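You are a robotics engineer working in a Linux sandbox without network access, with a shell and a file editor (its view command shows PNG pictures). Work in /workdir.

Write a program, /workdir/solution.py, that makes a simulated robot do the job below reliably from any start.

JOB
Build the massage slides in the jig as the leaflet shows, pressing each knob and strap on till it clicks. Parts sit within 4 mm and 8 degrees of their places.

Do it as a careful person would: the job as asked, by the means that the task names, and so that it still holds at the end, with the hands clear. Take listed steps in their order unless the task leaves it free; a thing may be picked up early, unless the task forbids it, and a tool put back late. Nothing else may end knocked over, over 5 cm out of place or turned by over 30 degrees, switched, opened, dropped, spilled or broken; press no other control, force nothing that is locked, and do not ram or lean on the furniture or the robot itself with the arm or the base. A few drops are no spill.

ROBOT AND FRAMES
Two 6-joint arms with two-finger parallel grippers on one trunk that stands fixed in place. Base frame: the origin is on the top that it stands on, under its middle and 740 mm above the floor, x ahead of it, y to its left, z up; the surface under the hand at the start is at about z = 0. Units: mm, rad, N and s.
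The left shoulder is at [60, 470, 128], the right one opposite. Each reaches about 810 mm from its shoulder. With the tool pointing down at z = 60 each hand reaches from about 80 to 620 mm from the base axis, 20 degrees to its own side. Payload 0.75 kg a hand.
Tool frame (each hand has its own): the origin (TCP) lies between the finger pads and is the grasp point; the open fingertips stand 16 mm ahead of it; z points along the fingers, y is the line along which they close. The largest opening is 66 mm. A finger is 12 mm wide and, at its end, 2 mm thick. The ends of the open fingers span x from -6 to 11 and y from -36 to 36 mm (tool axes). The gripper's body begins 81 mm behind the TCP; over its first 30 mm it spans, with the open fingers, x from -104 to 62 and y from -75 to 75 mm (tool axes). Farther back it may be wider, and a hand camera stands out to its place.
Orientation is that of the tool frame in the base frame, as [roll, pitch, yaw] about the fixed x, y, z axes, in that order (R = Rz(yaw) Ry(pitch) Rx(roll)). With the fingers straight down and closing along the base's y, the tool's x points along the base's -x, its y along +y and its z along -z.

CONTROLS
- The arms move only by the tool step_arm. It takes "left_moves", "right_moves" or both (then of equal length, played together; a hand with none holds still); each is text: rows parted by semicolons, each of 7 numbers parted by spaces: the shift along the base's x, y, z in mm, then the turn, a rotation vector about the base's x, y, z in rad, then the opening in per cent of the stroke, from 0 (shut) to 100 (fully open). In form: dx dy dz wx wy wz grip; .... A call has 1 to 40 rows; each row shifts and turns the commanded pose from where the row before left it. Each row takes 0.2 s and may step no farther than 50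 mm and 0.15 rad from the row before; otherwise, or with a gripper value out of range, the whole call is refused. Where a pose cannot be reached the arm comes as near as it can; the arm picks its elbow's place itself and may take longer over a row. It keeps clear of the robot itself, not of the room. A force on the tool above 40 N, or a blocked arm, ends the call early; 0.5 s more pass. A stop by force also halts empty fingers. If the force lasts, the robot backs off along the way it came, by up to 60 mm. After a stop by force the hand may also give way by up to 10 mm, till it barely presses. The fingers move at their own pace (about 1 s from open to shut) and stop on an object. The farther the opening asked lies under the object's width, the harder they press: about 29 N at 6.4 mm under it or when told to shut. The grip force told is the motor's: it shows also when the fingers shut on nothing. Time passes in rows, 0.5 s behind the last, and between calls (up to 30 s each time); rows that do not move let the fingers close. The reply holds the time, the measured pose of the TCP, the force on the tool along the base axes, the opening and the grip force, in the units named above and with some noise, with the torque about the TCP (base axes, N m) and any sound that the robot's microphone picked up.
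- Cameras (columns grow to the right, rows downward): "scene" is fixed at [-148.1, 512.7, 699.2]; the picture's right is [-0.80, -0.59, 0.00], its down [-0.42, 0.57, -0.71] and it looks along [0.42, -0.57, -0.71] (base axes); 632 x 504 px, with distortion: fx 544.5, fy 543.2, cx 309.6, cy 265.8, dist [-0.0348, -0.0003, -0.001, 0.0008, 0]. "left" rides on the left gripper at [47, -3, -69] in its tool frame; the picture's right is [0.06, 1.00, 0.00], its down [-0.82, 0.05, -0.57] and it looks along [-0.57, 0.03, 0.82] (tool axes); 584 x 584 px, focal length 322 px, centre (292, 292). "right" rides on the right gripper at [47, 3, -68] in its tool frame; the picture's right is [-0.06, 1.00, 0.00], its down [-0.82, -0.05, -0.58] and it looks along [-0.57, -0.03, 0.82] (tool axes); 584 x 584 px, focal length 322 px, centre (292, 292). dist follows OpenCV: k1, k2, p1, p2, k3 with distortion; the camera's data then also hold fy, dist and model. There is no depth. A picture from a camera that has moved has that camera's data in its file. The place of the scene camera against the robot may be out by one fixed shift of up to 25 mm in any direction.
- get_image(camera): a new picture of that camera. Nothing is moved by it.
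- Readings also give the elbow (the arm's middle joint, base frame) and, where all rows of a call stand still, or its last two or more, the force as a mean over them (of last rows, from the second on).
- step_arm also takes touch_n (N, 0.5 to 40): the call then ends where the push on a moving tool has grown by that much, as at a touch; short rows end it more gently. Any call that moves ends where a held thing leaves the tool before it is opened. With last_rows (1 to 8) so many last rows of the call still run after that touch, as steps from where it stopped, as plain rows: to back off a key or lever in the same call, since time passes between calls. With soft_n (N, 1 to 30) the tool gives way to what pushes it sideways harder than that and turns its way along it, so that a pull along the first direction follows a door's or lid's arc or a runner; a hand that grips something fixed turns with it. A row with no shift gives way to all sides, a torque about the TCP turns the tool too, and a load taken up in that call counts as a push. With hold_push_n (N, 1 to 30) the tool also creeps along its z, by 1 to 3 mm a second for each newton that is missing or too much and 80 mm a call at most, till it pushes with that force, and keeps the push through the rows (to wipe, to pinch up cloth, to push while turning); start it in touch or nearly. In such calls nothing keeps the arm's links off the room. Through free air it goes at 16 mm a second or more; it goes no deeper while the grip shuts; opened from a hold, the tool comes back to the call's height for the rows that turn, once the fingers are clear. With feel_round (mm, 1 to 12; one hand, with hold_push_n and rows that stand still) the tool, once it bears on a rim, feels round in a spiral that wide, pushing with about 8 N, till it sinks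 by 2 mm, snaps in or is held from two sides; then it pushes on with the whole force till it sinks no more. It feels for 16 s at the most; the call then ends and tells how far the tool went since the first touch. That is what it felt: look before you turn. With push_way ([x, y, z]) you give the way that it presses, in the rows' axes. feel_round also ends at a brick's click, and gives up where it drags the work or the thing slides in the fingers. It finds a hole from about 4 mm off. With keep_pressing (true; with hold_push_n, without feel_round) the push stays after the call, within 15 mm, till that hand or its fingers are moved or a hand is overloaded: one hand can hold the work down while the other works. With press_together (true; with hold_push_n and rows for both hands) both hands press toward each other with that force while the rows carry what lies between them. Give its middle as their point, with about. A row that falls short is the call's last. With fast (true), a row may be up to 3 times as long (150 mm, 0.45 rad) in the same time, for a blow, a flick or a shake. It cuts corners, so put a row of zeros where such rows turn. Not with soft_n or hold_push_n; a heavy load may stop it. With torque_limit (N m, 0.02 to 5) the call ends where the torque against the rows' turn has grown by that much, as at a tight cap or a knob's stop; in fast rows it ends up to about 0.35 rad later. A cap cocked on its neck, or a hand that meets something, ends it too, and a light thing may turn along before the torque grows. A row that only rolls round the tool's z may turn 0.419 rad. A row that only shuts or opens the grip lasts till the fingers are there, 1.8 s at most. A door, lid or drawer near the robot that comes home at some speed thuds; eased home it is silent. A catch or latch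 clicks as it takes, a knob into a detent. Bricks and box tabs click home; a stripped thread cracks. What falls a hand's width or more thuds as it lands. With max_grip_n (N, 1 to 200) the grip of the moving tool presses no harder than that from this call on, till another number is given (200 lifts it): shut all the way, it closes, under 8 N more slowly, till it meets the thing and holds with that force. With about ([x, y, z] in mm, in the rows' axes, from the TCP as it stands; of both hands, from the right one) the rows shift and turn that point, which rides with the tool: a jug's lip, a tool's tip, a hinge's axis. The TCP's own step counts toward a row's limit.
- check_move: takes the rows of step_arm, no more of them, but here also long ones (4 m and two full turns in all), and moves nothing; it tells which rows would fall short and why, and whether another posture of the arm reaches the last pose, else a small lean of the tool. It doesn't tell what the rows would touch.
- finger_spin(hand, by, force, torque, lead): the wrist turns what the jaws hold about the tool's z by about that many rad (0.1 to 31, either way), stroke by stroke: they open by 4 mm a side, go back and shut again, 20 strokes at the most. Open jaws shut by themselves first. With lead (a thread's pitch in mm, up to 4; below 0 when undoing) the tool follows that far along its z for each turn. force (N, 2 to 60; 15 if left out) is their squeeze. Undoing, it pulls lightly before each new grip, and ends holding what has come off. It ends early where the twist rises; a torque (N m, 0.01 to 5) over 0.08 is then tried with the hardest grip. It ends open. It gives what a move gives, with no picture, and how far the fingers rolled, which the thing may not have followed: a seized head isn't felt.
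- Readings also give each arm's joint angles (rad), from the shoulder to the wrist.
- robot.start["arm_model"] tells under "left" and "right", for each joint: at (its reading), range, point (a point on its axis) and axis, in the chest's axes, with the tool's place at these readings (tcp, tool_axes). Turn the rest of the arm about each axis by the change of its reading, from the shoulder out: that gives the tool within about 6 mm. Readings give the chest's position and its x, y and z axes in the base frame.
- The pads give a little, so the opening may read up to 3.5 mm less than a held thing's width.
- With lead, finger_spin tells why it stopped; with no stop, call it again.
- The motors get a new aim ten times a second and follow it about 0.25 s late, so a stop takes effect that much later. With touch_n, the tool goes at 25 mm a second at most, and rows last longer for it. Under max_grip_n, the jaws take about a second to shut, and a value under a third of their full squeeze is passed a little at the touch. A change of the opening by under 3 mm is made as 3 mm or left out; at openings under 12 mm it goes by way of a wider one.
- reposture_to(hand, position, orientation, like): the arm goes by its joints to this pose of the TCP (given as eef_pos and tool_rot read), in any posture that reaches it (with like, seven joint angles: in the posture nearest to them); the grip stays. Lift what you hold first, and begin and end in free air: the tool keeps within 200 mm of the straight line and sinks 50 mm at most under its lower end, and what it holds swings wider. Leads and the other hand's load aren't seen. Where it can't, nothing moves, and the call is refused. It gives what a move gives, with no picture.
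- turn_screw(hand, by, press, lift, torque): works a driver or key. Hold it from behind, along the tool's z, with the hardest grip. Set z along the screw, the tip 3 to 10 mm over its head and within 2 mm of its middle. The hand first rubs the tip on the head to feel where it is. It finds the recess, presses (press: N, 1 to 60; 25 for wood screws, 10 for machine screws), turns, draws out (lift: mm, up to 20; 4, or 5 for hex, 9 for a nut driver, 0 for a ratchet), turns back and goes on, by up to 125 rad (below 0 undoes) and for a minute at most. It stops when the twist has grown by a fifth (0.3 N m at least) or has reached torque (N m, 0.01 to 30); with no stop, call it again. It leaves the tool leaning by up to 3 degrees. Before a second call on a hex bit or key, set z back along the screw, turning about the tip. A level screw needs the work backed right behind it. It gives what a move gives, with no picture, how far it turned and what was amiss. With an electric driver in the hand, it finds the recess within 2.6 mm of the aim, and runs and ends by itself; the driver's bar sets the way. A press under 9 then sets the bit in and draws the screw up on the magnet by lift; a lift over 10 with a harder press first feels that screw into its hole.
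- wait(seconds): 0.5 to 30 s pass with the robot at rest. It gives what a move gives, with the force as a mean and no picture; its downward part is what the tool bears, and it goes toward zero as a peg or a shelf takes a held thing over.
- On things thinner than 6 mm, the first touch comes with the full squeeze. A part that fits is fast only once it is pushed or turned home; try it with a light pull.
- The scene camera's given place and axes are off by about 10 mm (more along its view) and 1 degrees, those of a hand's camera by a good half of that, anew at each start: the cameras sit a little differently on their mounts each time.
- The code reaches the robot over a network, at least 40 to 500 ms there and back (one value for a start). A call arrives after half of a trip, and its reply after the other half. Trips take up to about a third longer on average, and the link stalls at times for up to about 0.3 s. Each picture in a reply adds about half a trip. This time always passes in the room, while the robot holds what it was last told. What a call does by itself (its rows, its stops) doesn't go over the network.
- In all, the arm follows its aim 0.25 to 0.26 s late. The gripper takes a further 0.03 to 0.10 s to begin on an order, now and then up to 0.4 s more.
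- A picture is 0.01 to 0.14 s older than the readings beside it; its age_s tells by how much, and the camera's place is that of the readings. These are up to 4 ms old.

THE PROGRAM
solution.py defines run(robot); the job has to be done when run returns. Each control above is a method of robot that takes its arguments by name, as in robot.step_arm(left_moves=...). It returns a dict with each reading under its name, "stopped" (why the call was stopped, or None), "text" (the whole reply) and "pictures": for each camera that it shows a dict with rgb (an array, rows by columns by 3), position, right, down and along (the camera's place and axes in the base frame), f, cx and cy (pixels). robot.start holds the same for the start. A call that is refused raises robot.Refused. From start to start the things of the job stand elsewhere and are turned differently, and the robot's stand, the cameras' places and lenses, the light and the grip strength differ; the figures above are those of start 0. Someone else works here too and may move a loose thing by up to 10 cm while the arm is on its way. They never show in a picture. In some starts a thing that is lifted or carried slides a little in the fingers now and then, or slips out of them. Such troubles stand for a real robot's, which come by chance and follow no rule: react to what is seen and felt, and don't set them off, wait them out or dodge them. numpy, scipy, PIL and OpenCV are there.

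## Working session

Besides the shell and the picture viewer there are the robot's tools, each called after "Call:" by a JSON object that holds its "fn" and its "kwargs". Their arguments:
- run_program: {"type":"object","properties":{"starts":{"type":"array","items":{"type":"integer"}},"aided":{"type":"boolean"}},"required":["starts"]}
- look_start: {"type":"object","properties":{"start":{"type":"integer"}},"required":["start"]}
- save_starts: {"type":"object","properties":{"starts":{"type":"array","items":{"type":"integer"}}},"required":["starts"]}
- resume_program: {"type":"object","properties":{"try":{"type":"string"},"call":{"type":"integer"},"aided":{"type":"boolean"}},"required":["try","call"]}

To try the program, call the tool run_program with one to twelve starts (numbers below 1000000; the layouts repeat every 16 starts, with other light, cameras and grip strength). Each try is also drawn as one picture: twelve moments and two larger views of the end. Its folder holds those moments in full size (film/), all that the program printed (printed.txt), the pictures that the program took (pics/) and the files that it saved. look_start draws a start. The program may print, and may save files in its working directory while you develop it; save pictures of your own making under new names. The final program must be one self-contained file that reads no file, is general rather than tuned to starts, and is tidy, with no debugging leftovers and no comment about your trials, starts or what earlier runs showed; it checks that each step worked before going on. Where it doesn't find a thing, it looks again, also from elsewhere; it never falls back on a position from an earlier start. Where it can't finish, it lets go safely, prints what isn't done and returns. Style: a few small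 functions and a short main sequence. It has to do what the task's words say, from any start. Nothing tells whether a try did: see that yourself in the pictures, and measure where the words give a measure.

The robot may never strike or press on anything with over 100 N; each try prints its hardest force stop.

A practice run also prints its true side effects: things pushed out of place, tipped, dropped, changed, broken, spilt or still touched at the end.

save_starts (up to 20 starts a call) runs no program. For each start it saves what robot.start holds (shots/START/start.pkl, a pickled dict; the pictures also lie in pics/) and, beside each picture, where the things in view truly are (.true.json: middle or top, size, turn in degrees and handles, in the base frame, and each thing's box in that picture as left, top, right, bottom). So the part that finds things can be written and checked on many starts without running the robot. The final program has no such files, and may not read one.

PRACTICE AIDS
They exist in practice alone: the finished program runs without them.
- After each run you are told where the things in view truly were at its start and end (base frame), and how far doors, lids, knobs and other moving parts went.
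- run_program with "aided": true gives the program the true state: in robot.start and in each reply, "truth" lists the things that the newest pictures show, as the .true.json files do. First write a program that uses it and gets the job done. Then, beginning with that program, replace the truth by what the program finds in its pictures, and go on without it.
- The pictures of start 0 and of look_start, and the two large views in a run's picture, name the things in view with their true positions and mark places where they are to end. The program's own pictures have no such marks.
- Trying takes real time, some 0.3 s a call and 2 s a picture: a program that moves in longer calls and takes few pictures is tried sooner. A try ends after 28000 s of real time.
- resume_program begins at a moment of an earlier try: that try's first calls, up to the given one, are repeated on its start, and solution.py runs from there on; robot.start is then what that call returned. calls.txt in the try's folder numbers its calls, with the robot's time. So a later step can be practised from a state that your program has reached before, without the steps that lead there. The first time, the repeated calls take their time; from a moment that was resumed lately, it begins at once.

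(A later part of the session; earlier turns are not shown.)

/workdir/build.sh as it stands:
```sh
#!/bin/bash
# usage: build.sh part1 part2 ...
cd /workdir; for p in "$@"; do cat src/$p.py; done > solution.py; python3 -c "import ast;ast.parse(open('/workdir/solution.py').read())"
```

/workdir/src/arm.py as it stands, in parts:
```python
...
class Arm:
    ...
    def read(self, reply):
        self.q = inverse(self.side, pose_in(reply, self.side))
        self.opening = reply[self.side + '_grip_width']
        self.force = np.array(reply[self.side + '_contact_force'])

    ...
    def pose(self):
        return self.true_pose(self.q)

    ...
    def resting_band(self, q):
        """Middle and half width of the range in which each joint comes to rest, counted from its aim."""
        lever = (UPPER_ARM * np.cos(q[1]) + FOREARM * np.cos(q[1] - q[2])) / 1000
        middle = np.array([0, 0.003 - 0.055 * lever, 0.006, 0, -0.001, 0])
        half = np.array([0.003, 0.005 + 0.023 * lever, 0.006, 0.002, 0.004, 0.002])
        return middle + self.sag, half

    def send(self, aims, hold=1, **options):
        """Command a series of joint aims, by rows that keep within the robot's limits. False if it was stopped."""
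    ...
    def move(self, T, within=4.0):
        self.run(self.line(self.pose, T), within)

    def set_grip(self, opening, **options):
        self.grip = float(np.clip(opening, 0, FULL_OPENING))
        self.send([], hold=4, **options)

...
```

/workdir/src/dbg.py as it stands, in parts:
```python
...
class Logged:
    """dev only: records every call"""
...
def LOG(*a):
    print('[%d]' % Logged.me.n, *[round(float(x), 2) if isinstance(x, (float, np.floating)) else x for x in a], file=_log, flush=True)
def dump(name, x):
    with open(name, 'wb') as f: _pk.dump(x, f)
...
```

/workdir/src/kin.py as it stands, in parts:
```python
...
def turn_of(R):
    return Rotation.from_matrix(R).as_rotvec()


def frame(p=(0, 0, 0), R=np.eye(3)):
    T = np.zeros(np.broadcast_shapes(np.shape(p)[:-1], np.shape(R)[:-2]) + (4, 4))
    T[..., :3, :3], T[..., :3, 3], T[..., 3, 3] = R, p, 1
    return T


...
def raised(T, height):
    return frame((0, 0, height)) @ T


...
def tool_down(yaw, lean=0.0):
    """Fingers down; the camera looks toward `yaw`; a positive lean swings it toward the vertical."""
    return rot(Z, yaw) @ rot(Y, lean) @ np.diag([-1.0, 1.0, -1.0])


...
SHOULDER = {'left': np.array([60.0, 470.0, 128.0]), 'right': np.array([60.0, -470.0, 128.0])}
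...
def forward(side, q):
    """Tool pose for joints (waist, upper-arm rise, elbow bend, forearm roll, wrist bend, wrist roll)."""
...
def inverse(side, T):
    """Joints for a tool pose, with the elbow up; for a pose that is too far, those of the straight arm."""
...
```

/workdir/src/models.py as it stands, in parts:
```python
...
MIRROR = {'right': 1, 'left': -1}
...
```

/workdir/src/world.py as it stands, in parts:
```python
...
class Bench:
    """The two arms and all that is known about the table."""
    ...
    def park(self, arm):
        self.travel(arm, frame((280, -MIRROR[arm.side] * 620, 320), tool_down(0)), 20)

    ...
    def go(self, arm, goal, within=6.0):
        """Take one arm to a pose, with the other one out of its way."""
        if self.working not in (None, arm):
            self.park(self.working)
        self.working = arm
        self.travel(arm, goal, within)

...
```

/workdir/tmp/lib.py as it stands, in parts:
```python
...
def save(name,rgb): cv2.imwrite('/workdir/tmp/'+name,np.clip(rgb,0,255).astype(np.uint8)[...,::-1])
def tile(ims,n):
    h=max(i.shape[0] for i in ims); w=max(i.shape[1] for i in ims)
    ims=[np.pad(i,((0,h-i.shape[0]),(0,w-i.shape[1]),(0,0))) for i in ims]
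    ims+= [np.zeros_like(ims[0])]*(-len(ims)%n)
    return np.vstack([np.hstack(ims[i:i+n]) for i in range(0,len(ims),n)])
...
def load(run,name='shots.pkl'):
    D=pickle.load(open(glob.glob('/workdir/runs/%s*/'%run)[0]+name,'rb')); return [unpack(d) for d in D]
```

Call:
{"fn": "run_program", "kwargs": {"starts": [9], "aided": true}}

```text
start 9: the program ran to its end; ended at 449 s after 222 calls; force stops 0; side effects: none; picture: runs/012_start9/film.png
truly, at the start (base frame, mm): left-foot massage sole middle [350.0, 450.0, 15.0], turned 58.0 degrees; right-foot massage sole middle [272.0, -390.0, 15.0], turned 63.0 degrees; large red knob middle [246.0, 175.0, 12.0], turned -94.0 degrees; ribbed green knob middle [294.0, 171.0, 11.0], turned -94.0 degrees; small white knob middle [250.0, 223.0, 11.0], turned -94.0 degrees; ribbed green knob middle [202.0, 226.0, 11.0], turned -94.0 degrees; large red knob middle [150.0, 182.0, 12.0], turned -94.0 degrees; ribbed green knob middle [198.0, 178.0, 11.0], turned -94.0 degrees; large red knob middle [298.0, 219.0, 12.0], turned -94.0 degrees; small white knob middle [154.0, 230.0, 11.0], turned -94.0 degrees; sandal strap middle [482.0, 266.0, 26.0], turned 173.0 degrees; large red knob middle [354.0, -226.0, 12.0], turned -93.0 degrees; ribbed green knob middle [261.0, -173.0, 11.0], turned -93.0 degrees; small white knob middle [258.0, -221.0, 11.0], turned -93.0 degrees; ribbed green knob middle [308.0, -176.0, 11.0], turned -93.0 degrees; large red knob middle [306.0, -224.0, 12.0], turned -93.0 degrees
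truly, at the end (base frame, mm): left-foot massage sole middle [350.0, 450.0, 15.0], turned 58.0 degrees; right-foot massage sole middle [319.0, -56.0, 24.0], turned -89.0 degrees; large red knob middle [246.0, 175.0, 12.0], turned -94.0 degrees; ribbed green knob middle [294.0, 171.0, 11.0], turned -94.0 degrees; small white knob middle [250.0, 223.0, 11.0], turned -94.0 degrees; ribbed green knob middle [202.0, 226.0, 11.0], turned -94.0 degrees; large red knob middle [150.0, 182.0, 12.0], turned -94.0 degrees; ribbed green knob middle [198.0, 178.0, 11.0], turned -94.0 degrees; large red knob middle [298.0, 219.0, 12.0], turned -94.0 degrees; small white knob middle [154.0, 230.0, 11.0], turned -94.0 degrees; sandal strap middle [482.0, 266.0, 26.0], turned 173.0 degrees; large red knob middle [371.0, -29.0, 42.0], turned -77.0 degrees; ribbed green knob middle [261.0, -173.0, 11.0], turned -93.0 degrees; small white knob middle [258.0, -221.0, 11.0], turned -93.0 degrees; ribbed green knob middle [308.0, -176.0, 11.0], turned -93.0 degrees; large red knob middle [403.0, -38.0, 39.0], turned -94.0 degrees
```

```bash
cd /workdir; cut -c1-330 runs/012_start9/log.txt
```

```text
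[34]   cal right [ 1.13  0.66  0.46 -0.15  1.73 -1.77] (np.float64(0.8411214953271028), 450)
[36]   cal right [ 0.41  0.95  0.73  0.56  1.81 -1.56] (np.float64(0.8226527570789866), 552)
[38]   cal right [ 0.48  1.55  1.53  0.49  1.35 -1.14] (np.float64(0.7854014598540145), 538)
[41]   cal right [ 1.    2.34  2.5   0.08  0.54 -0.08] (np.float64(0.7073170731707317), 464)
[43]   cal right [ 1.24  1.43  1.97 -0.66  0.48  0.99] (np.float64(0.7683333333333333), 461)
[46]   cal right [ 1.41  0.53  0.42 -0.48  1.85  1.84] (np.float64(0.8676975945017182), 505)
[46] calibrated right [321.84  -1.82] [ 0.19 -0.26  0.12 -1.17 -0.37 -0.24] [-0.77  0.93  0.62] [ 0.11  0.02 -0.02] 2.85 0.72
[52] hover [(np.float64(1.0), 228)]
[52]   was [ 272.48 -390.55   20.55   -0.04    0.28   63.32] now [ 272.99 -390.4    20.61    0.03    0.21   63.34] truth [([272.0, -390.0, 15.0], 63.0)]
[55] near 1.0 222 [ 273.11 -390.37   20.57   -0.01    0.28   63.35]
[59] at grasp pose [ 312.92 -409.18   24.01] aim-pose [ 7.81  2.78 -4.66] F [ 0.3  1.1 -3. ] open 66.0 gf 0.0
[60] at 0.98 209 [ 273.31 -390.29   20.26    0.02    0.29   63.36]
[61] closed pose [ 313.64 -408.87   24.82] aim-pose [ 7.09  2.47 -5.47] F [-1.1 -0.5 -0.5] open 45.0 gf 28.0
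[62] closed pose [ 314.04 -408.77   25.01] aim-pose [ 6.69  2.37 -5.66] F [-0.5 -0.3 -0.1] open 45.0 gf 28.9
[63] lifted pose [ 316.54 -408.76   72.01] aim-pose [ 6.43  2.58 -0.86] F [ 0.   0.5 -6.1] open 45.0 gf 27.8
[64] held 0.29 56 expected [ 44.01  -0.89   3.65 126.99 127.39   0.11] found [  44.69   -1.15    5.1  -125.12 -128.83   -2.23] gap [-0.26  0.68 -1.46 -0.01  0.02 -0.03]
[71] held 0.33 64 [ 0.34 -0.02 -0.82 -0.    0.03 -0.02]
[71] jig 0.91 31 [-0.13 -0.73 -0.43 -0.    0.    0.  ]
[73] lowered pose [276.53 -60.22  48.5 ] aim-pose [ 4.82  4.27 -3.42] F [-4.  -7.4 -1.9] open 45.0 gf 28.3
[74] held 0.41 80 [-0.23 -0.03 -0.33 -0.02  0.03  0.01]
[74] jig 0.88 21 [-0.36 -0.3  -0.42 -0.    0.    0.  ]
[81] lowered pose [277.22 -60.11  36.9 ] aim-pose [ 5.24  2.62 -8.66] F [0.1 1.5 9.3] open 45.0 gf 28.9
[82] pushed pose [277.22 -59.9   36.81] aim-pose [  5.23   2.2  -12.47] F [-3.2 -1.8 12.9] open 45.0 gf 29.0
[84] opened pose [277.12 -59.6   36.31] aim-pose [  5.34   1.89 -11.97] F [1.2 2.4 0.2] open 66.0 gf 0.0
[87] sole 1.0 251 [ 0.54  1.09 -1.61 -0.01  0.    0.01] [{'name': 'right-foot massage sole', 'centre': [321.0, -56.0, 24.0], 'size': [92.0, 243.0, 29.0], 'yaw': -89.0, 'tilt': 0, 'foot_top_z': [9.0, 38.0]}]
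[90] hover [(np.float64(0.7432432432432432), 55)]
[90]   was [ 404.71 -181.25    4.     -0.      0.     -0.  ] now [ 405.83 -181.36    2.77    0.      0.      0.  ] truth []
[95] near 0.76 59 [ 405.74 -181.12    2.42    0.      0.      0.  ]
[101] at grasp pose [ 407.43 -178.73   21.14] aim-pose [6.91 2.54 5.07] F [ 4.1  4.5 -1.5] open 39.9 gf 0.1
[102] at 0.83 65 [ 407.35 -180.08    0.44    0.     -0.      0.  ]
[103] closed pose [ 407.83 -178.83   21.54] aim-pose [6.5  2.64 4.67] F [5.2 4.7 0. ] open 22.8 gf 33.3
[104] closed pose [ 407.93 -178.93   21.54] aim-pose [6.41 2.74 4.67] F [ 3.9  3.7 -0.5] open 22.8 gf 32.2
[105] lifted pose [ 409.92 -179.22   72.48] aim-pose [5.92 3.98 7.69] F [ 0.3  0.3 -4.3] open 22.8 gf 32.9
[106] held 1.0 46 expected [   2.89   -0.49   18.71   68.86 -166.3     0.01] found [  3.34  -0.09  19.62 -68.86 166.29  -0.01] gap [-0.6  -0.03 -0.91  0.   -0.    0.  ]
[109] held 0.8 37 [-0.   -0.11 -0.1  -0.    0.   -0.  ]
[109] sole 1.0 108 [-1.62  0.39 -0.09  0.   -0.    0.  ]
[112] lowered pose [230.64 -54.59  64.78] aim-pose [ 2.77  6.38 -8.21] F [-2.8 -7.6 -0.4] open 22.8 gf 33.2
[113] held 0.98 45 [ 0.09 -0.04  0.18 -0.   -0.    0.  ]
[113] sole 1.0 80 [-1.8   0.09 -0.12 -0.   -0.    0.  ]
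[120] lowered pose [231.61 -52.67  61.21] aim-pose [4.3  4.35 3.03] F [ 2.6  6.6 -0.8] open 22.8 gf 33.4
[121] push pose [231.62 -55.19  60.11] aim-pose [  1.77   1.97 -12.01] F [0.1 0.  1. ] open 22.8 gf 33.9
[121]    off [ 0.08 -1.37 -9.34]
[122] push pose [229.89 -55.62  56.4 ] aim-pose [  0.56   5.43 -11.4 ] F [0.7 0.1 1.8] open 22.8 gf 32.6
[122]    off [ 1.28 -0.1  -5.61]
[123] push pose [229.99 -54.23  54.28] aim-pose [ 2.36  6.83 -7.76] F [-3.3 -7.2 -0.7] open 22.8 gf 33.1
[123]    off [ 0.02  0.47 -3.49]
[124] push pose [229.98 -53.64  52.28] aim-pose [ 2.38  6.24 -9.75] F [-1.5 -4.1  2. ] open 22.8 gf 33.5
[124]    off [-0.5   0.74 -1.49]
[125] push pose [230.27 -52.84  50.98] aim-pose [  2.09   5.44 -12.45] F [-1.6 -3.7  5.9] open 22.8 gf 32.6
[125]    off [-1.34  0.87 -0.19]
[126] push pose [230.06 -52.03  50.98] aim-pose [  2.29   4.63 -16.46] F [-2.  -6.3 10.8] open 22.8 gf 32.6
[126]    off [-1.95  1.44 -0.19]
[127]    said: None ['heard: snap']
[127] push pose [230.04 -51.54  49.98] aim-pose [  2.31   4.14 -19.46] F [ -4.6 -10.4  17.5] open 22.8 gf 32.8
[127]    off [-2.38  1.69  0.81]
[128] push pose [230.22 -50.93  49.19] aim-pose [  2.13   3.53 -22.67] F [-2.1 -8.5 21. ] open 22.8 gf 33.0
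[128]    off [-3.    1.81  1.6 ]
[129] after pose [230.22 -50.83  48.99] aim-pose [  2.13   3.43 -22.47] F [-3.3 -8.5 22. ] open 22.8 gf 33.3
[131] opened pose [230.72 -50.62  48.8 ] aim-pose [  1.63   3.22 -22.28] F [0.3 2.9 1.8] open 30.9 gf 0.1
[133] [{'name': 'large red knob', 'centre': [246.0, 175.0, 12.0], 'size': [24.0, 24.0, 16.0], 'yaw': -94.0, 'tilt': 0, 'foot_top_z': [4.0, 20.0]}, {'name': 'large red knob', 'centre': [150.0, 182.0, 12.0], 'size': [24.0, 24.0, 16.0], 'yaw': -94.0, 'tilt': 0, 'foot_top_z': [4.0, 20.0]}, {'name': 'large red knob', 'centre': [298.0
[136] hover [(np.float64(0.7837837837837838), 58)]
[136]   was [ 354.88 -226.71    4.      0.     -0.      0.  ] now [ 355.08 -226.63    2.97    0.     -0.      0.  ] truth [([354.0, -226.0, 12.0], -93.0)]
[139] near 0.78 61 [ 355.22 -226.62    2.68    0.     -0.      0.  ]
[142] at grasp pose [ 357.62 -224.45   20.99] aim-pose [ 4.05  1.51 -2.3 ] F [ 4.8  3.9 -1.4] open 39.9 gf 0.0
[143] at 0.99 77 [ 355.4  -226.27    1.93    0.     -0.      0.  ]
[144] closed pose [ 357.42 -224.65   21.09] aim-pose [ 4.25  1.71 -2.4 ] F [2.1 2.7 1.2] open 22.8 gf 33.2
[145] closed pose [ 357.42 -224.86   21.09] aim-pose [ 4.25  1.91 -2.41] F [ 1.2  3.1 -0.1] open 22.8 gf 32.9
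[146] lifted pose [ 356.76 -226.12   68.04] aim-pose [7.09 4.5  3.9 ] F [ 0.   0.  -3.7] open 22.8 gf 32.6
[147] held 1.0 45 expected [   3.3     0.12   18.3    68.74 -166.18   -0.33] found [   3.02   -0.07   19.03   68.73 -166.19   -0.33] gap [ 0.33  0.07 -0.73  0.   -0.    0.  ]
[150] held 0.91 40 [-0.04 -0.    0.    0.   -0.   -0.  ]
[150] sole 1.0 258 [-2.12  0.95 -0.06  0.01 -0.   -0.02]
[157] lowered pose [367.1  -37.01  59.8 ] aim-pose [ 4.57  2.09 -6.2 ] F [1.4 2.6 2.5] open 22.8 gf 33.1
[158] held 1.0 44 [ 0.17 -0.12  0.15 -0.   -0.   -0.  ]
[158] sole 1.0 227 [-2.09  0.86 -0.17  0.01  0.   -0.02]
[160] lowered pose [368.09 -36.01  58.89] aim-pose [ 5.34  4.06 -5.81] F [-5.3 -6.7 -0.2] open 22.8 gf 32.7
[161] push pose [373.38 -29.08  50.93] aim-pose [ 0.06 -2.87  2.15] F [ 1.   0.9 19.6] open 22.8 gf 32.7
[161]    off [-8.89 -1.1  -1.89]
[162] after pose [373.88 -28.27  50.53] aim-pose [-0.44 -3.68  2.54] F [ 1.3  2.  17.6] open 22.8 gf 33.0
[164]    said: None ["right hand out of reach, approached as far as the arm can: row 1 (row 1: the arm can't take that pose from this posture; short by 0.0 mm and 0.052 rad)"]
[164] opened pose [373.97 -27.97  50.83] aim-pose [0. 0. 0.] F [1.7 0.7 0.1] open 30.9 gf 0.1
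[172] [{'name': 'large red knob', 'centre': [246.0, 175.0, 12.0], 'size': [24.0, 24.0, 16.0], 'yaw': -94.0, 'tilt': 0, 'foot_top_z': [4.0, 20.0]}, {'name': 'large red knob', 'centre': [150.0, 182.0, 12.0], 'size': [24.0, 24.0, 16.0], 'yaw': -94.0, 'tilt': 0, 'foot_top_z': [4.0, 20.0]}, {'name': 'large red knob', 'centre': [298.0
[179] hover [(np.float64(0.7702702702702703), 57)]
[179]   was [ 307.45 -224.28    4.     -0.     -0.     -0.  ] now [ 307.17 -223.91    3.23    0.     -0.      0.  ] truth [([306.0, -224.0, 12.0], -93.0)]
[183] near 0.79 62 [ 307.36 -223.83    2.82    0.     -0.      0.  ]
[187] at grasp pose [ 309.24 -221.65   20.86] aim-pose [ 9.01  8.67 31.56] F [ 0.1 -0.4 -5.3] open 39.9 gf 0.0
[188] at 1.0 78 [ 307.39 -223.71    2.32    0.     -0.     -0.  ]
[189] closed pose [ 309.86 -221.25   22.26] aim-pose [ 8.38  8.27 30.16] F [ 0.2  1.7 -0.5] open 22.8 gf 33.0
[190] closed pose [ 310.16 -221.05   22.66] aim-pose [ 8.08  8.07 29.76] F [1.  1.5 0.4] open 22.8 gf 33.0
[191] lifted pose [ 307.87 -223.09   74.41] aim-pose [ 7.42  7.32 31.68] F [-0.3  0.2 -5. ] open 22.8 gf 33.1
[192] held 1.0 46 expected [   2.89   -0.23   18.04   69.26 -166.1    -0.2 ] found [   3.52   -0.03   19.25   69.27 -166.13   -0.17] gap [-0.58 -0.3  -1.22  0.   -0.    0.  ]
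[201] held 0.98 45 [-0.1   0.1  -0.41 -0.    0.   -0.  ]
[201] sole 0.92 167 [-2.02  1.04 -0.24  0.01  0.   -0.02]
[208] lowered pose [410.28 -37.58  64.08] aim-pose [ 6.    4.75 20.81] F [2.6 1.9 2.3] open 22.8 gf 33.1
[209] held 0.96 44 [ 0.12 -0.01 -0.05 -0.   -0.   -0.  ]
[209] sole 0.9 143 [-1.69  0.92 -0.19  0.01 -0.   -0.02]
[210] lowered pose [409.76 -38.2   59.87] aim-pose [ 6.29  5.33 20.59] F [1.3 1.6 4.3] open 22.8 gf 32.8
[211]    said: stopped in row 5 (right hand): it sank and bears again, or is held from two sides; the commanded pose is now the measured one ['the right tool went since the first touch: [-2.7, 1.2, -1.3]', 'heard: snap', 'stopped in row 5 (right hand): it sank and bears again, or is held from two sides; the commanded pose is now
[211] push pose [407.03 -36.41  48.73] aim-pose [0. 0. 0.] F [-0.3  0.8  2.4] open 22.8 gf 32.4
[211]    off [0.95 2.94 0.9 ]
[212] after pose [407.03 -36.41  48.73] aim-pose [0. 0. 0.] F [-0.9  0.8 -0.9] open 22.8 gf 33.2
[214] opened pose [407.24 -36.61  48.74] aim-pose [-0.2  0.2 -0. ] F [-0.8 -0.2 -0.8] open 30.9 gf 0.1
[222] [{'name': 'large red knob', 'centre': [246.0, 175.0, 12.0], 'size': [24.0, 24.0, 16.0], 'yaw': -94.0, 'tilt': 0, 'foot_top_z': [4.0, 20.0]}, {'name': 'large red knob', 'centre': [150.0, 182.0, 12.0], 'size': [24.0, 24.0, 16.0], 'yaw': -94.0, 'tilt': 0, 'foot_top_z': [4.0, 20.0]}, {'name': 'large red knob', 'centre': [298.0
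```

View /workdir/runs/012_start9/film.png

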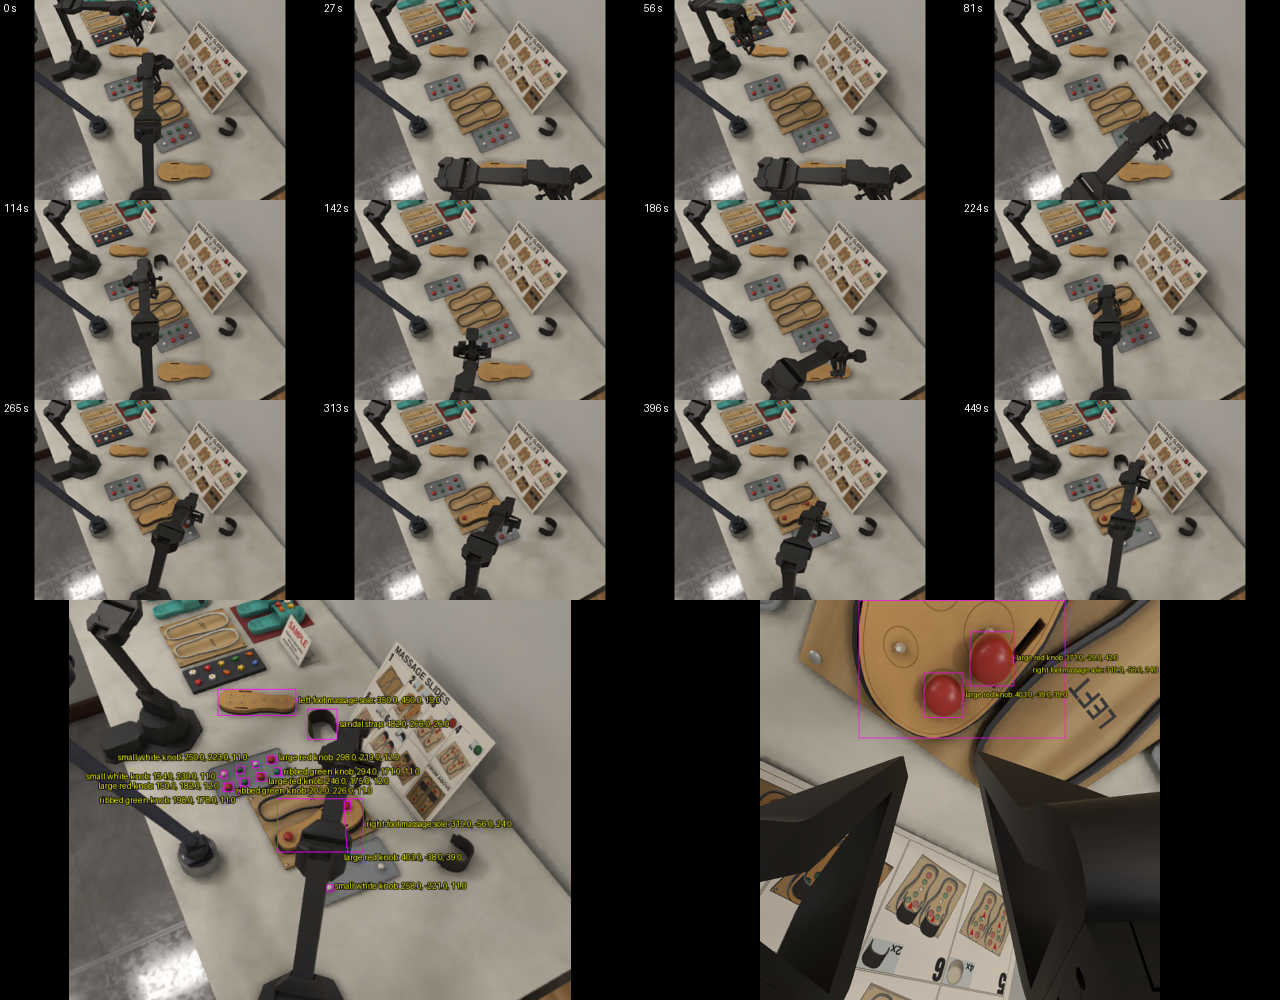

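```bash
cd /workdir/tmp; cat > v.py <<'EOF'
from lib import *
S=load(sys.argv[1]); idx=[int(i) for i in sys.argv[2:]]
print([(i,s.n,s.d['tag']) for i,s in enumerate(S)])
ims=[]
for i in idx:
    im=S[i].rgb.clip(0,255).astype(np.uint8).copy(); cv2.putText(im,'%d %s'%(i,S[i].d['tag']),(5,20),0,0.7,(0,0,255),2); ims.append(im)
save('m.png',tile(ims,3))
EOF
python3 v.py 012 0 2 3 4 6 7
```

```text
[(0, 52, 'hover'), (1, 55, 'near'), (2, 60, 'at'), (3, 64, 'lifted'), (4, 71, 'over'), (5, 74, 'over'), (6, 83, 'down'), (7, 87, 'released'), (8, 90, 'hover'), (9, 95, 'near'), (10, 102, 'at'), (11, 106, 'lifted'), (12, 109, 'over'), (13, 113, 'over'), (14, 130, 'down'), (15, 133, 'released'), (16, 136, 'hover'), (17, 139, 'near'), (18, 143, 'at'), (19, 147, 'lifted'), (20, 150, 'over'), (21, 158, 'over'), (22, 163, 'down'), (23, 172, 'released'), (24, 179, 'hover'), (25, 183, 'near'), (26, 188, 'at'), (27, 192, 'lifted'), (28, 201, 'over'), (29, 209, 'over'), (30, 213, 'down'), (31, 222, 'released')]
```

View /workdir/tmp/m.png

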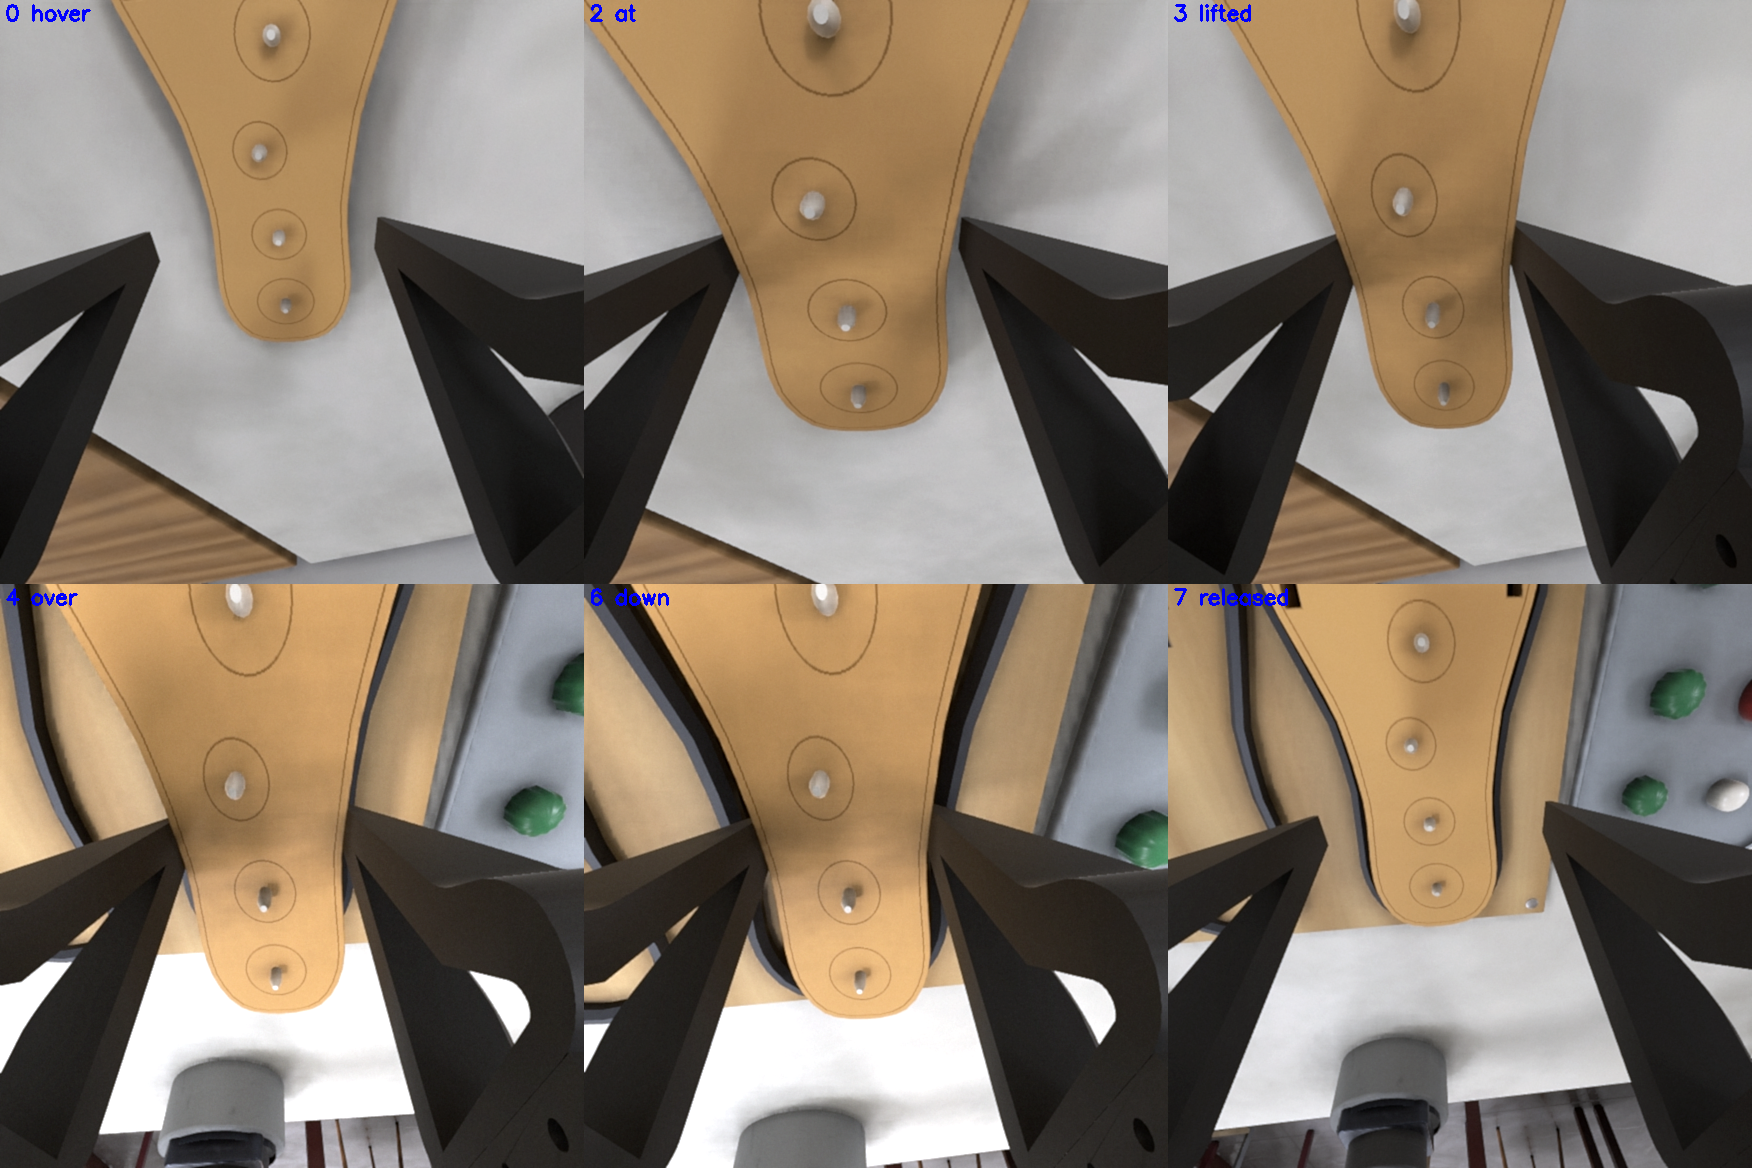

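```bash
cd /workdir
cat > src/exp5.py <<'EOF'


def run(robot):
    robot = Logged(robot); b = Bench(robot); rec = []
    rng = np.random.default_rng(1)
    b.park(b.arms['right']); b.park(b.arms['left'])
    for side, arm in b.arms.items():
        for r in (280, 430, 540):
            a = MIRROR[side] * 1.25
            T = frame(SHOULDER[side] * (1, 1, 0) + (r * np.cos(a), r * np.sin(a), 130), tool_down(a))
            b.go(arm, T, 3)
            base = arm.aim.copy(); mid, half = arm.resting_band(arm.q); base = arm.q - mid
            for k in range(32):
                tri = 1 - abs((k / 4 + 1) % 4 - 2)
                aim = base + tri * half * 2 * (1, -1, 1, 1, -1, 1) * (1 if k < 16 else np.array([1, 1, -1, -1, 1, 1]))
                arm.send([aim], hold=1)
                rec.append((side, r, arm.aim.copy(), arm.q.copy(), arm.force, np.array(robot.last[side + '_moment']), robot.last['clock'], k))
                if k in (4, 12):
                    for _ in range(3):
                        arm.send([], hold=5)
                        rec.append((side, r, arm.aim.copy(), arm.q.copy(), arm.force, np.array(robot.last[side + '_moment']), robot.last['clock'], -1))
    dump('rec.pkl', rec)
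EOF
./build.sh kin vis models arm kinds calib plan world dbg exp5
```

```text
(no output)
```

Call:
{"fn": "run_program", "kwargs": {"starts": [9,15], "aided": true}}

```text
start 9: the program ran to its end; ended at 399 s after 250 calls; force stops 0; side effects: none; picture: runs/013_start9/film.png
truly, at the start (base frame, mm): left-foot massage sole middle [350.0, 450.0, 15.0], turned 58.0 degrees; right-foot massage sole middle [272.0, -390.0, 15.0], turned 63.0 degrees; large red knob middle [246.0, 175.0, 12.0], turned -94.0 degrees; ribbed green knob middle [294.0, 171.0, 11.0], turned -94.0 degrees; small white knob middle [250.0, 223.0, 11.0], turned -94.0 degrees; ribbed green knob middle [202.0, 226.0, 11.0], turned -94.0 degrees; large red knob middle [150.0, 182.0, 12.0], turned -94.0 degrees; ribbed green knob middle [198.0, 178.0, 11.0], turned -94.0 degrees; large red knob middle [298.0, 219.0, 12.0], turned -94.0 degrees; small white knob middle [154.0, 230.0, 11.0], turned -94.0 degrees; sandal strap middle [482.0, 266.0, 26.0], turned 173.0 degrees; large red knob middle [354.0, -226.0, 12.0], turned -93.0 degrees; ribbed green knob middle [261.0, -173.0, 11.0], turned -93.0 degrees; small white knob middle [258.0, -221.0, 11.0], turned -93.0 degrees; ribbed green knob middle [308.0, -176.0, 11.0], turned -93.0 degrees; large red knob middle [306.0, -224.0, 12.0], turned -93.0 degrees
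truly, at the end (base frame, mm): left-foot massage sole middle [350.0, 450.0, 15.0], turned 58.0 degrees; right-foot massage sole middle [272.0, -390.0, 15.0], turned 63.0 degrees; large red knob middle [246.0, 175.0, 12.0], turned -94.0 degrees; ribbed green knob middle [294.0, 171.0, 11.0], turned -94.0 degrees; small white knob middle [250.0, 223.0, 11.0], turned -94.0 degrees; ribbed green knob middle [202.0, 226.0, 11.0], turned -94.0 degrees; large red knob middle [150.0, 182.0, 12.0], turned -94.0 degrees; ribbed green knob middle [198.0, 178.0, 11.0], turned -94.0 degrees; large red knob middle [298.0, 219.0, 12.0], turned -94.0 degrees; small white knob middle [154.0, 230.0, 11.0], turned -94.0 degrees; sandal strap middle [482.0, 266.0, 26.0], turned 173.0 degrees; large red knob middle [354.0, -226.0, 12.0], turned -93.0 degrees; ribbed green knob middle [261.0, -173.0, 11.0], turned -93.0 degrees; small white knob middle [258.0, -221.0, 11.0], turned -93.0 degrees; ribbed green knob middle [308.0, -176.0, 11.0], turned -93.0 degrees; large red knob middle [306.0, -224.0, 12.0], turned -93.0 degrees

start 15: the program ran to its end; ended at 326 s after 250 calls; force stops 0; side effects: none; picture: runs/013_start15/film.png
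truly, at the start (base frame, mm): left-foot massage sole middle [339.0, 378.0, 15.0], turned -97.0 degrees; right-foot massage sole middle [348.0, -432.0, 15.0], turned 89.0 degrees; large red knob middle [316.0, 180.0, 12.0], turned -85.0 degrees; ribbed green knob middle [364.0, 184.0, 11.0], turned -85.0 degrees; small white knob middle [312.0, 228.0, 11.0], turned -85.0 degrees; ribbed green knob middle [264.0, 224.0, 11.0], turned -85.0 degrees; large red knob middle [220.0, 172.0, 12.0], turned -85.0 degrees; ribbed green knob middle [268.0, 176.0, 11.0], turned -85.0 degrees; large red knob middle [360.0, 232.0, 12.0], turned -85.0 degrees; small white knob middle [216.0, 220.0, 11.0], turned -85.0 degrees; sandal strap middle [451.0, 162.0, 26.0], turned 2.0 degrees; large red knob middle [319.0, -231.0, 12.0], turned -76.0 degrees; ribbed green knob middle [214.0, -207.0, 11.0], turned -76.0 degrees; small white knob middle [226.0, -254.0, 11.0], turned -76.0 degrees; ribbed green knob middle [261.0, -196.0, 11.0], turned -76.0 degrees; large red knob middle [273.0, -242.0, 12.0], turned -76.0 degrees
truly, at the end (base frame, mm): left-foot massage sole middle [339.0, 378.0, 15.0], turned -97.0 degrees; right-foot massage sole middle [348.0, -432.0, 15.0], turned 89.0 degrees; large red knob middle [316.0, 180.0, 12.0], turned -85.0 degrees; ribbed green knob middle [364.0, 184.0, 11.0], turned -85.0 degrees; small white knob middle [312.0, 228.0, 11.0], turned -85.0 degrees; ribbed green knob middle [264.0, 224.0, 11.0], turned -85.0 degrees; large red knob middle [220.0, 172.0, 12.0], turned -85.0 degrees; ribbed green knob middle [268.0, 176.0, 11.0], turned -85.0 degrees; large red knob middle [360.0, 232.0, 12.0], turned -85.0 degrees; small white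 knob middle [216.0, 220.0, 11.0], turned -85.0 degrees; sandal strap middle [451.0, 162.0, 26.0], turned 2.0 degrees; large red knob middle [319.0, -231.0, 12.0], turned -76.0 degrees; ribbed green knob middle [214.0, -207.0, 11.0], turned -76.0 degrees; small white knob middle [226.0, -254.0, 11.0], turned -76.0 degrees; ribbed green knob middle [261.0, -196.0, 11.0], turned -76.0 degrees; large red knob middle [273.0, -242.0, 12.0], turned -76.0 degrees
```

```bash
cd /workdir/tmp; cat > j.py <<'EOF'
from lib import *
np.set_printoptions(precision=1)
for run in ('013_start9','013_start15'):
    rec=pickle.load(open('/workdir/runs/%s/rec.pkl'%run,'rb'))
    if run.endswith('9'):
        sel=[x for x in rec if x[0]=='right' and x[1]==430][:24]
        q0=sel[0][3]
        for x in sel: print(x[7],round(x[6],1),'aim',(x[2]-q0)*1e3,'q',(x[3]-q0)*1e3,'q-aim',(x[3]-x[2])*1e3,x[4])
    # stiffness
    A=[];Bq=[]
    for side in ('left','right'):
      for r in (280,430,540):
        sel=[x for x in rec if x[0]==side and x[1]==r]
        tau=[];dq=[]
        for x in sel:
            q=x[3];T=forward(side,q);J=[]
            for j in range(6):
                e=np.zeros(6);e[j]=1e-5;U=forward(side,q+e);J.append(np.r_[(U[:3,3]-T[:3,3])/1e3,turn_of(U[:3,:3]@T[:3,:3].T)]/1e-5)
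            tau.append(np.array(J)@np.r_[x[4],x[5]]);dq.append(x[3]-x[2])
        tau=np.array(tau);dq=np.array(dq)
        mv=np.array([x[7] for x in sel]);up=np.isin(mv,(3,4,19,20));dn=np.isin(mv,(11,12,27,28))
        print(run,side,r,'K',np.array([np.polyfit(dq[:,j],tau[:,j],1)[0] for j in range(6)]),'mid',(dq[up].mean(0)+dq[dn].mean(0))*500,'half',np.ptp(dq[mv>=0],axis=0)*500,'zeroF',np.array([np.polyfit(tau[:,j],dq[:,j],1)[1] for j in range(6)])*1e3)
EOF
python3 j.py
```

```text
0 290.4 aim [  7.7  -3.2  -5.1 -20.4 -11.6  12. ] q [0. 0. 0. 0. 0. 0.] q-aim [ -7.7   3.2   5.1  20.4  11.6 -12. ] [ 0.9 -0.1 -0.9]
1 291.6 aim [  9.2 -10.7  -2.1 -19.4 -13.6  13. ] q [ 0.7 -0.1  0.2  3.3 -0.3  0.9] q-aim [ -8.5  10.6   2.3  22.7  13.3 -12.1] [-0.1 -0.3  1.7]
2 292.9 aim [ 10.7 -18.1   0.9 -18.4 -15.6  14. ] q [ 0.4 -3.6  0.9  3.3 -2.5  0.6] q-aim [-10.3  14.5  -0.   21.7  13.1 -13.4] [-1.3 -2.6  0.2]
3 294.1 aim [ 12.2 -25.6   3.9 -17.4 -17.6  15. ] q [ 1.2 -7.5  3.4  3.3 -4.9  1.4] q-aim [-11.   18.1  -0.5  20.7  12.7 -13.6] [0.7 0.1 2.6]
4 295.4 aim [ 13.7 -33.    6.9 -16.4 -19.6  16. ] q [  3.  -14.9   4.7   3.4  -5.7   2.1] q-aim [-10.7  18.1  -2.1  19.8  13.9 -13.9] [0.7 1.5 2.6]
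-1 297.2 aim [ 13.7 -33.    6.9 -16.4 -19.6  16. ] q [  3.3 -14.5   7.    3.4  -7.6   2.4] q-aim [-10.5  18.5   0.2  19.8  12.  -13.6] [0.3 1.2 3.4]
-1 299.1 aim [ 13.7 -33.    6.9 -16.4 -19.6  16. ] q [  3.5 -15.5   7.4   3.4  -6.9   2.7] q-aim [-10.2  17.6   0.5  19.8  12.7 -13.3] [ 0.4 -0.4  2.3]
-1 301.0 aim [ 13.7 -33.    6.9 -16.4 -19.6  16. ] q [  4.1 -15.2   9.2   3.4  -8.4   3.3] q-aim [ -9.6  17.8   2.3  19.8  11.2 -12.7] [1.1 0.  1.5]
5 302.2 aim [ 12.2 -25.6   3.9 -17.4 -17.6  15. ] q [  3.9 -16.7   7.7   2.4  -6.4   1.3] q-aim [ -8.3   8.9   3.8  19.8  11.2 -13.7] [ 0.  -1.2 -0.9]
6 303.5 aim [ 10.7 -18.1   0.9 -18.4 -15.6  14. ] q [  3.  -16.6   6.1   5.5  -2.7  -0.3] q-aim [ -7.7   1.5   5.2  23.9  12.9 -14.3] [-0.7 -2.  -1.2]
7 304.8 aim [  9.2 -10.7  -2.1 -19.4 -13.6  13. ] q [  2.4 -16.4   3.3   1.3  -3.7   0.1] q-aim [ -6.8  -5.7   5.4  20.7   9.9 -12.9] [-0.5 -4.  -2.9]
8 306.1 aim [  7.7  -3.2  -5.1 -20.4 -11.6  12. ] q [  1.8 -16.1  -4.2   1.3   4.1  -0.5] q-aim [ -5.9 -12.9   0.9  21.7  15.7 -12.5] [-1.5 -2.4 -3.2]
9 307.3 aim [  6.2   4.3  -8.1 -21.4  -9.6  11. ] q [  1.8 -15.9 -10.9   1.1   8.   -0.5] q-aim [ -4.4 -20.2  -2.8  22.5  17.6 -11.5] [-0.6 -1.7 -3.9]
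10 308.6 aim [  4.7  11.7 -11.1 -22.4  -7.6  10. ] q [ -1.7  -9.  -10.6   2.2   7.6  -4.2] q-aim [ -6.4 -20.7   0.5  24.6  15.2 -14.2] [-0.1  2.  -3.1]
11 309.9 aim [  3.2  19.2 -14.1 -23.4  -5.6   9. ] q [ -3.7  -3.8 -13.1   3.3  10.3  -4.5] q-aim [ -7.  -22.9   1.   26.7  15.9 -13.5] [-1.1  0.5 -4.6]
12 311.2 aim [  1.7  26.6 -17.1 -24.4  -3.6   8. ] q [ -5.2   4.1 -18.2  -2.   16.3  -6.7] q-aim [ -6.9 -22.5  -1.1  22.4  19.9 -14.7] [ 0.8  2.  -2.2]
-1 313.1 aim [  1.7  26.6 -17.1 -24.4  -3.6   8. ] q [ -5.5   7.  -17.7  -2.   14.7  -7.1] q-aim [ -7.2 -19.6  -0.6  22.4  18.3 -15.1] [ 1.1  4.2 -1.1]
-1 314.9 aim [  1.7  26.6 -17.1 -24.4  -3.6   8. ] q [ -5.7   8.3 -17.6  -2.   13.8  -7.3] q-aim [ -7.4 -18.3  -0.4  22.4  17.4 -15.3] [ 0.6  3.3 -2.2]
-1 316.8 aim [  1.7  26.6 -17.1 -24.4  -3.6   8. ] q [ -5.7   8.9 -18.3  -2.   13.2  -7.3] q-aim [ -7.4 -17.7  -1.2  22.4  16.8 -15.3] [ 0.7  3.5 -1.8]
13 318.0 aim [  3.2  19.2 -14.1 -23.4  -5.6   9. ] q [ -5.1   9.3 -18.4  -2.1  12.7  -4.6] q-aim [ -8.3  -9.9  -4.3  21.4  18.3 -13.7] [1.1 2.4 0. ]
14 319.3 aim [  4.7  11.7 -11.1 -22.4  -7.6  10. ] q [ -5.8   9.9 -12.8   2.3   6.7  -6.3] q-aim [-10.5  -1.8  -1.7  24.7  14.3 -16.3] [1.8 3.9 2. ]
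15 320.5 aim [  6.2   4.3  -8.1 -21.4  -9.6  11. ] q [ -4.5   9.8 -11.9  -0.    5.7  -4.6] q-aim [-10.7   5.5  -3.8  21.4  15.3 -15.6] [0.6 0.3 1.1]
16 321.8 aim [  7.7  -3.2  -5.1 -20.4 -11.6  12. ] q [-3.7  9.  -8.9 -0.   4.  -3.7] q-aim [-11.4  12.2  -3.8  20.4  15.6 -15.7] [0.1 0.7 2.5]
17 323.0 aim [  9.2 -10.7  -8.1 -21.4 -13.6  13. ] q [-2.7  5.3 -7.6 -0.   0.9 -2.7] q-aim [-11.9  15.9   0.5  21.4  14.5 -15.7] [ 0.5 -0.6  2. ]
013_start9 left 280 K [  6.8  25.7 146.2   1.7 149.    0.5] mid [ 4.9  8.   2.9 -9.4  7.9  4.8] half [ 5.7 18.  10.1  5.1  5.   7.8] zeroF [  5.1   9.5   3.1 -10.3   8.2   5.4]
013_start9 left 430 K [ 53.4  33.8 150.   16.6  42.4   5.8] mid [  4.5  -3.9   9.2 -12.2  -0.4   4.8] half [ 4.  23.8  9.6  3.7  6.6  3.9] zeroF [  4.7  -2.8   9.  -11.4  -1.2   4.9]
013_start9 left 540 K [44.1 16.2 45.9 -1.9 74.4  3.9] mid [  4.1 -10.5  18.5 -10.1  -9.3   5.3] half [ 4.6 27.2 13.6  5.1  7.6  4.2] zeroF [  4.   -8.9  18.3 -10.7  -8.7   4.8]
013_start9 right 280 K [ 19.1  28.7 178.4 -11.4 163.8   0.4] mid [-14.8  12.6  -5.9  23.5  24.1 -25.8] half [ 6.5 16.5  8.1  4.1  4.5  6.3] zeroF [-13.9  14.3  -6.1  22.7  24.3 -25.7]
013_start9 right 430 K [ 44.3  32.4 163.4   8.4 -76.8   4.2] mid [ -8.8  -3.8  -2.   21.8  14.7 -14.6] half [ 3.7 22.5 11.8  4.1  5.3  3.5] zeroF [ -8.7  -1.2  -0.6  21.9  14.1 -14.6]
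013_start9 right 540 K [ 53.8  16.7 -17.2   7.2  85.7   8.4] mid [ -7.4 -12.9  -2.2  21.4  11.   -7.6] half [ 2.7 27.6 13.7  5.1  8.2  3.4] zeroF [ -7.7 -11.7   1.1  21.9   9.7  -8. ]
013_start15 left 280 K [ 34.8  27.8 192.7   3.4  77.6   8. ] mid [  6.4   5.6  -0.5 -10.3  12.4  11.4] half [ 4.4 17.5  9.8  4.   5.4  3. ] zeroF [  6.7   6.5  -0.7 -10.   12.9  11.2]
013_start15 left 430 K [ 22.2  36.3 222.6  12.  120.3   2. ] mid [  3.7  -5.6   3.7 -11.    4.2   6.1] half [ 4.2 22.8  9.7  3.7  4.8  4.3] zeroF [  4.   -4.2   4.8 -11.    4.8   6.6]
013_start15 left 540 K [ 4.2  4.2 67.  -5.8 86.5  4.3] mid [  4.5  -8.7  17.1 -11.4  -4.5   4.8] half [ 4.2 28.4 12.4  3.   9.6  4. ] zeroF [  4.5  -8.6  16.3 -11.5  -3.8   4.9]
013_start15 right 280 K [ 28.4  39.2 188.7  -1.3  61.    4.4] mid [-17.7   8.9  -8.7  24.5  24.7 -27.7] half [ 5.1 19.7  7.7  3.6  5.6  4.1] zeroF [-17.    8.9  -6.8  24.1  25.2 -26.8]
013_start15 right 430 K [ 23.9  29.4 234.4   9.7  43.5   5.8] mid [ -9.7  -6.   -4.9  22.8  17.4 -18.9] half [ 3.9 23.3 10.9  2.5  3.9  4. ] zeroF [-10.1  -2.6  -4.3  22.9  17.1 -19.2]
013_start15 right 540 K [ 64.3  21.4 113.3   8.2   1.1   4.3] mid [ -8.6 -15.3  -3.7  22.1  13.6  -8.4] half [ 3.6 31.8 12.3  3.1 10.6  4.4] zeroF [ -9.3 -14.   -3.4  22.7  13.4  -9. ]
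```

```bash
cd /workdir; cat > src/exp5.py <<'EOF'


def run(robot):
    robot = Logged(robot); b = Bench(robot); rec = []
    for side, arm in b.arms.items():
        r = robot.reposture_to(hand=side, position=robot.start[side + '_eef_pos'], orientation=robot.start[side + '_tool_rot'], like=robot.start[side + '_joint angles'])
        LOG(r['text']); arm.read(r); LOG(side, (arm.q - arm.aim) * 1e3)
    b.park(b.arms['right']); b.park(b.arms['left'])
    arm = b.arms['right']; side = 'right'
    def keep(tag, r): rec.append((side, r, arm.aim.copy(), arm.q.copy(), arm.force, np.array(robot.last[side + '_moment']), robot.last['clock'], tag))
    arm.set_grip(0)
    for r, a in ((260, -0.5), (400, -0.25), (540, -0.1)):
        T = frame(SHOULDER[side] * (1, 1, 0) + (r * np.cos(a), r * np.sin(a), 90), tool_down(a))
        b.go(arm, T, 3); keep('air', r)
        for k in range(4):
            arm.move(raised(T, 30), 100); keep('up', r)
            arm.move(T, 100); keep('down', r)
        arm.move(raised(T, -55), 100); keep('down', r)
        for k in range(30):
            arm.send([inverse(side, raised(forward(side, arm.aim), -2.5))], hold=2); keep('seek', r)
            if arm.force[2] > 9: break
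        base = arm.aim.copy()
        for d in ((0, -20, 0, 0, 0, 0), (0, -20, 15, 0, 0, 0), (0, -35, 25, 0, 0, 0), (0, -35, 25, 0, 25, 0), (0, -35, 25, 0, -25, 0), (0, -35, 10, 0, 0, 0), (0, -20, 25, 0, 0, 0), (30, -20, 15, 0, 0, 0), (-30, -20, 15, 0, 0, 0), (0, -20, 15, 50, 0, 0), (0, -20, 15, -50, 0, 0), (0, 0, 0, 0, 0, 0)):
            if not arm.send([base + np.array(d) / 1e3], hold=3): break
            keep('press', r)
        arm.move(raised(T, 60), 100)
    dump('rec.pkl', rec)
EOF
./build.sh kin vis models arm kinds calib plan world dbg exp5
```

```text
(no output)
```

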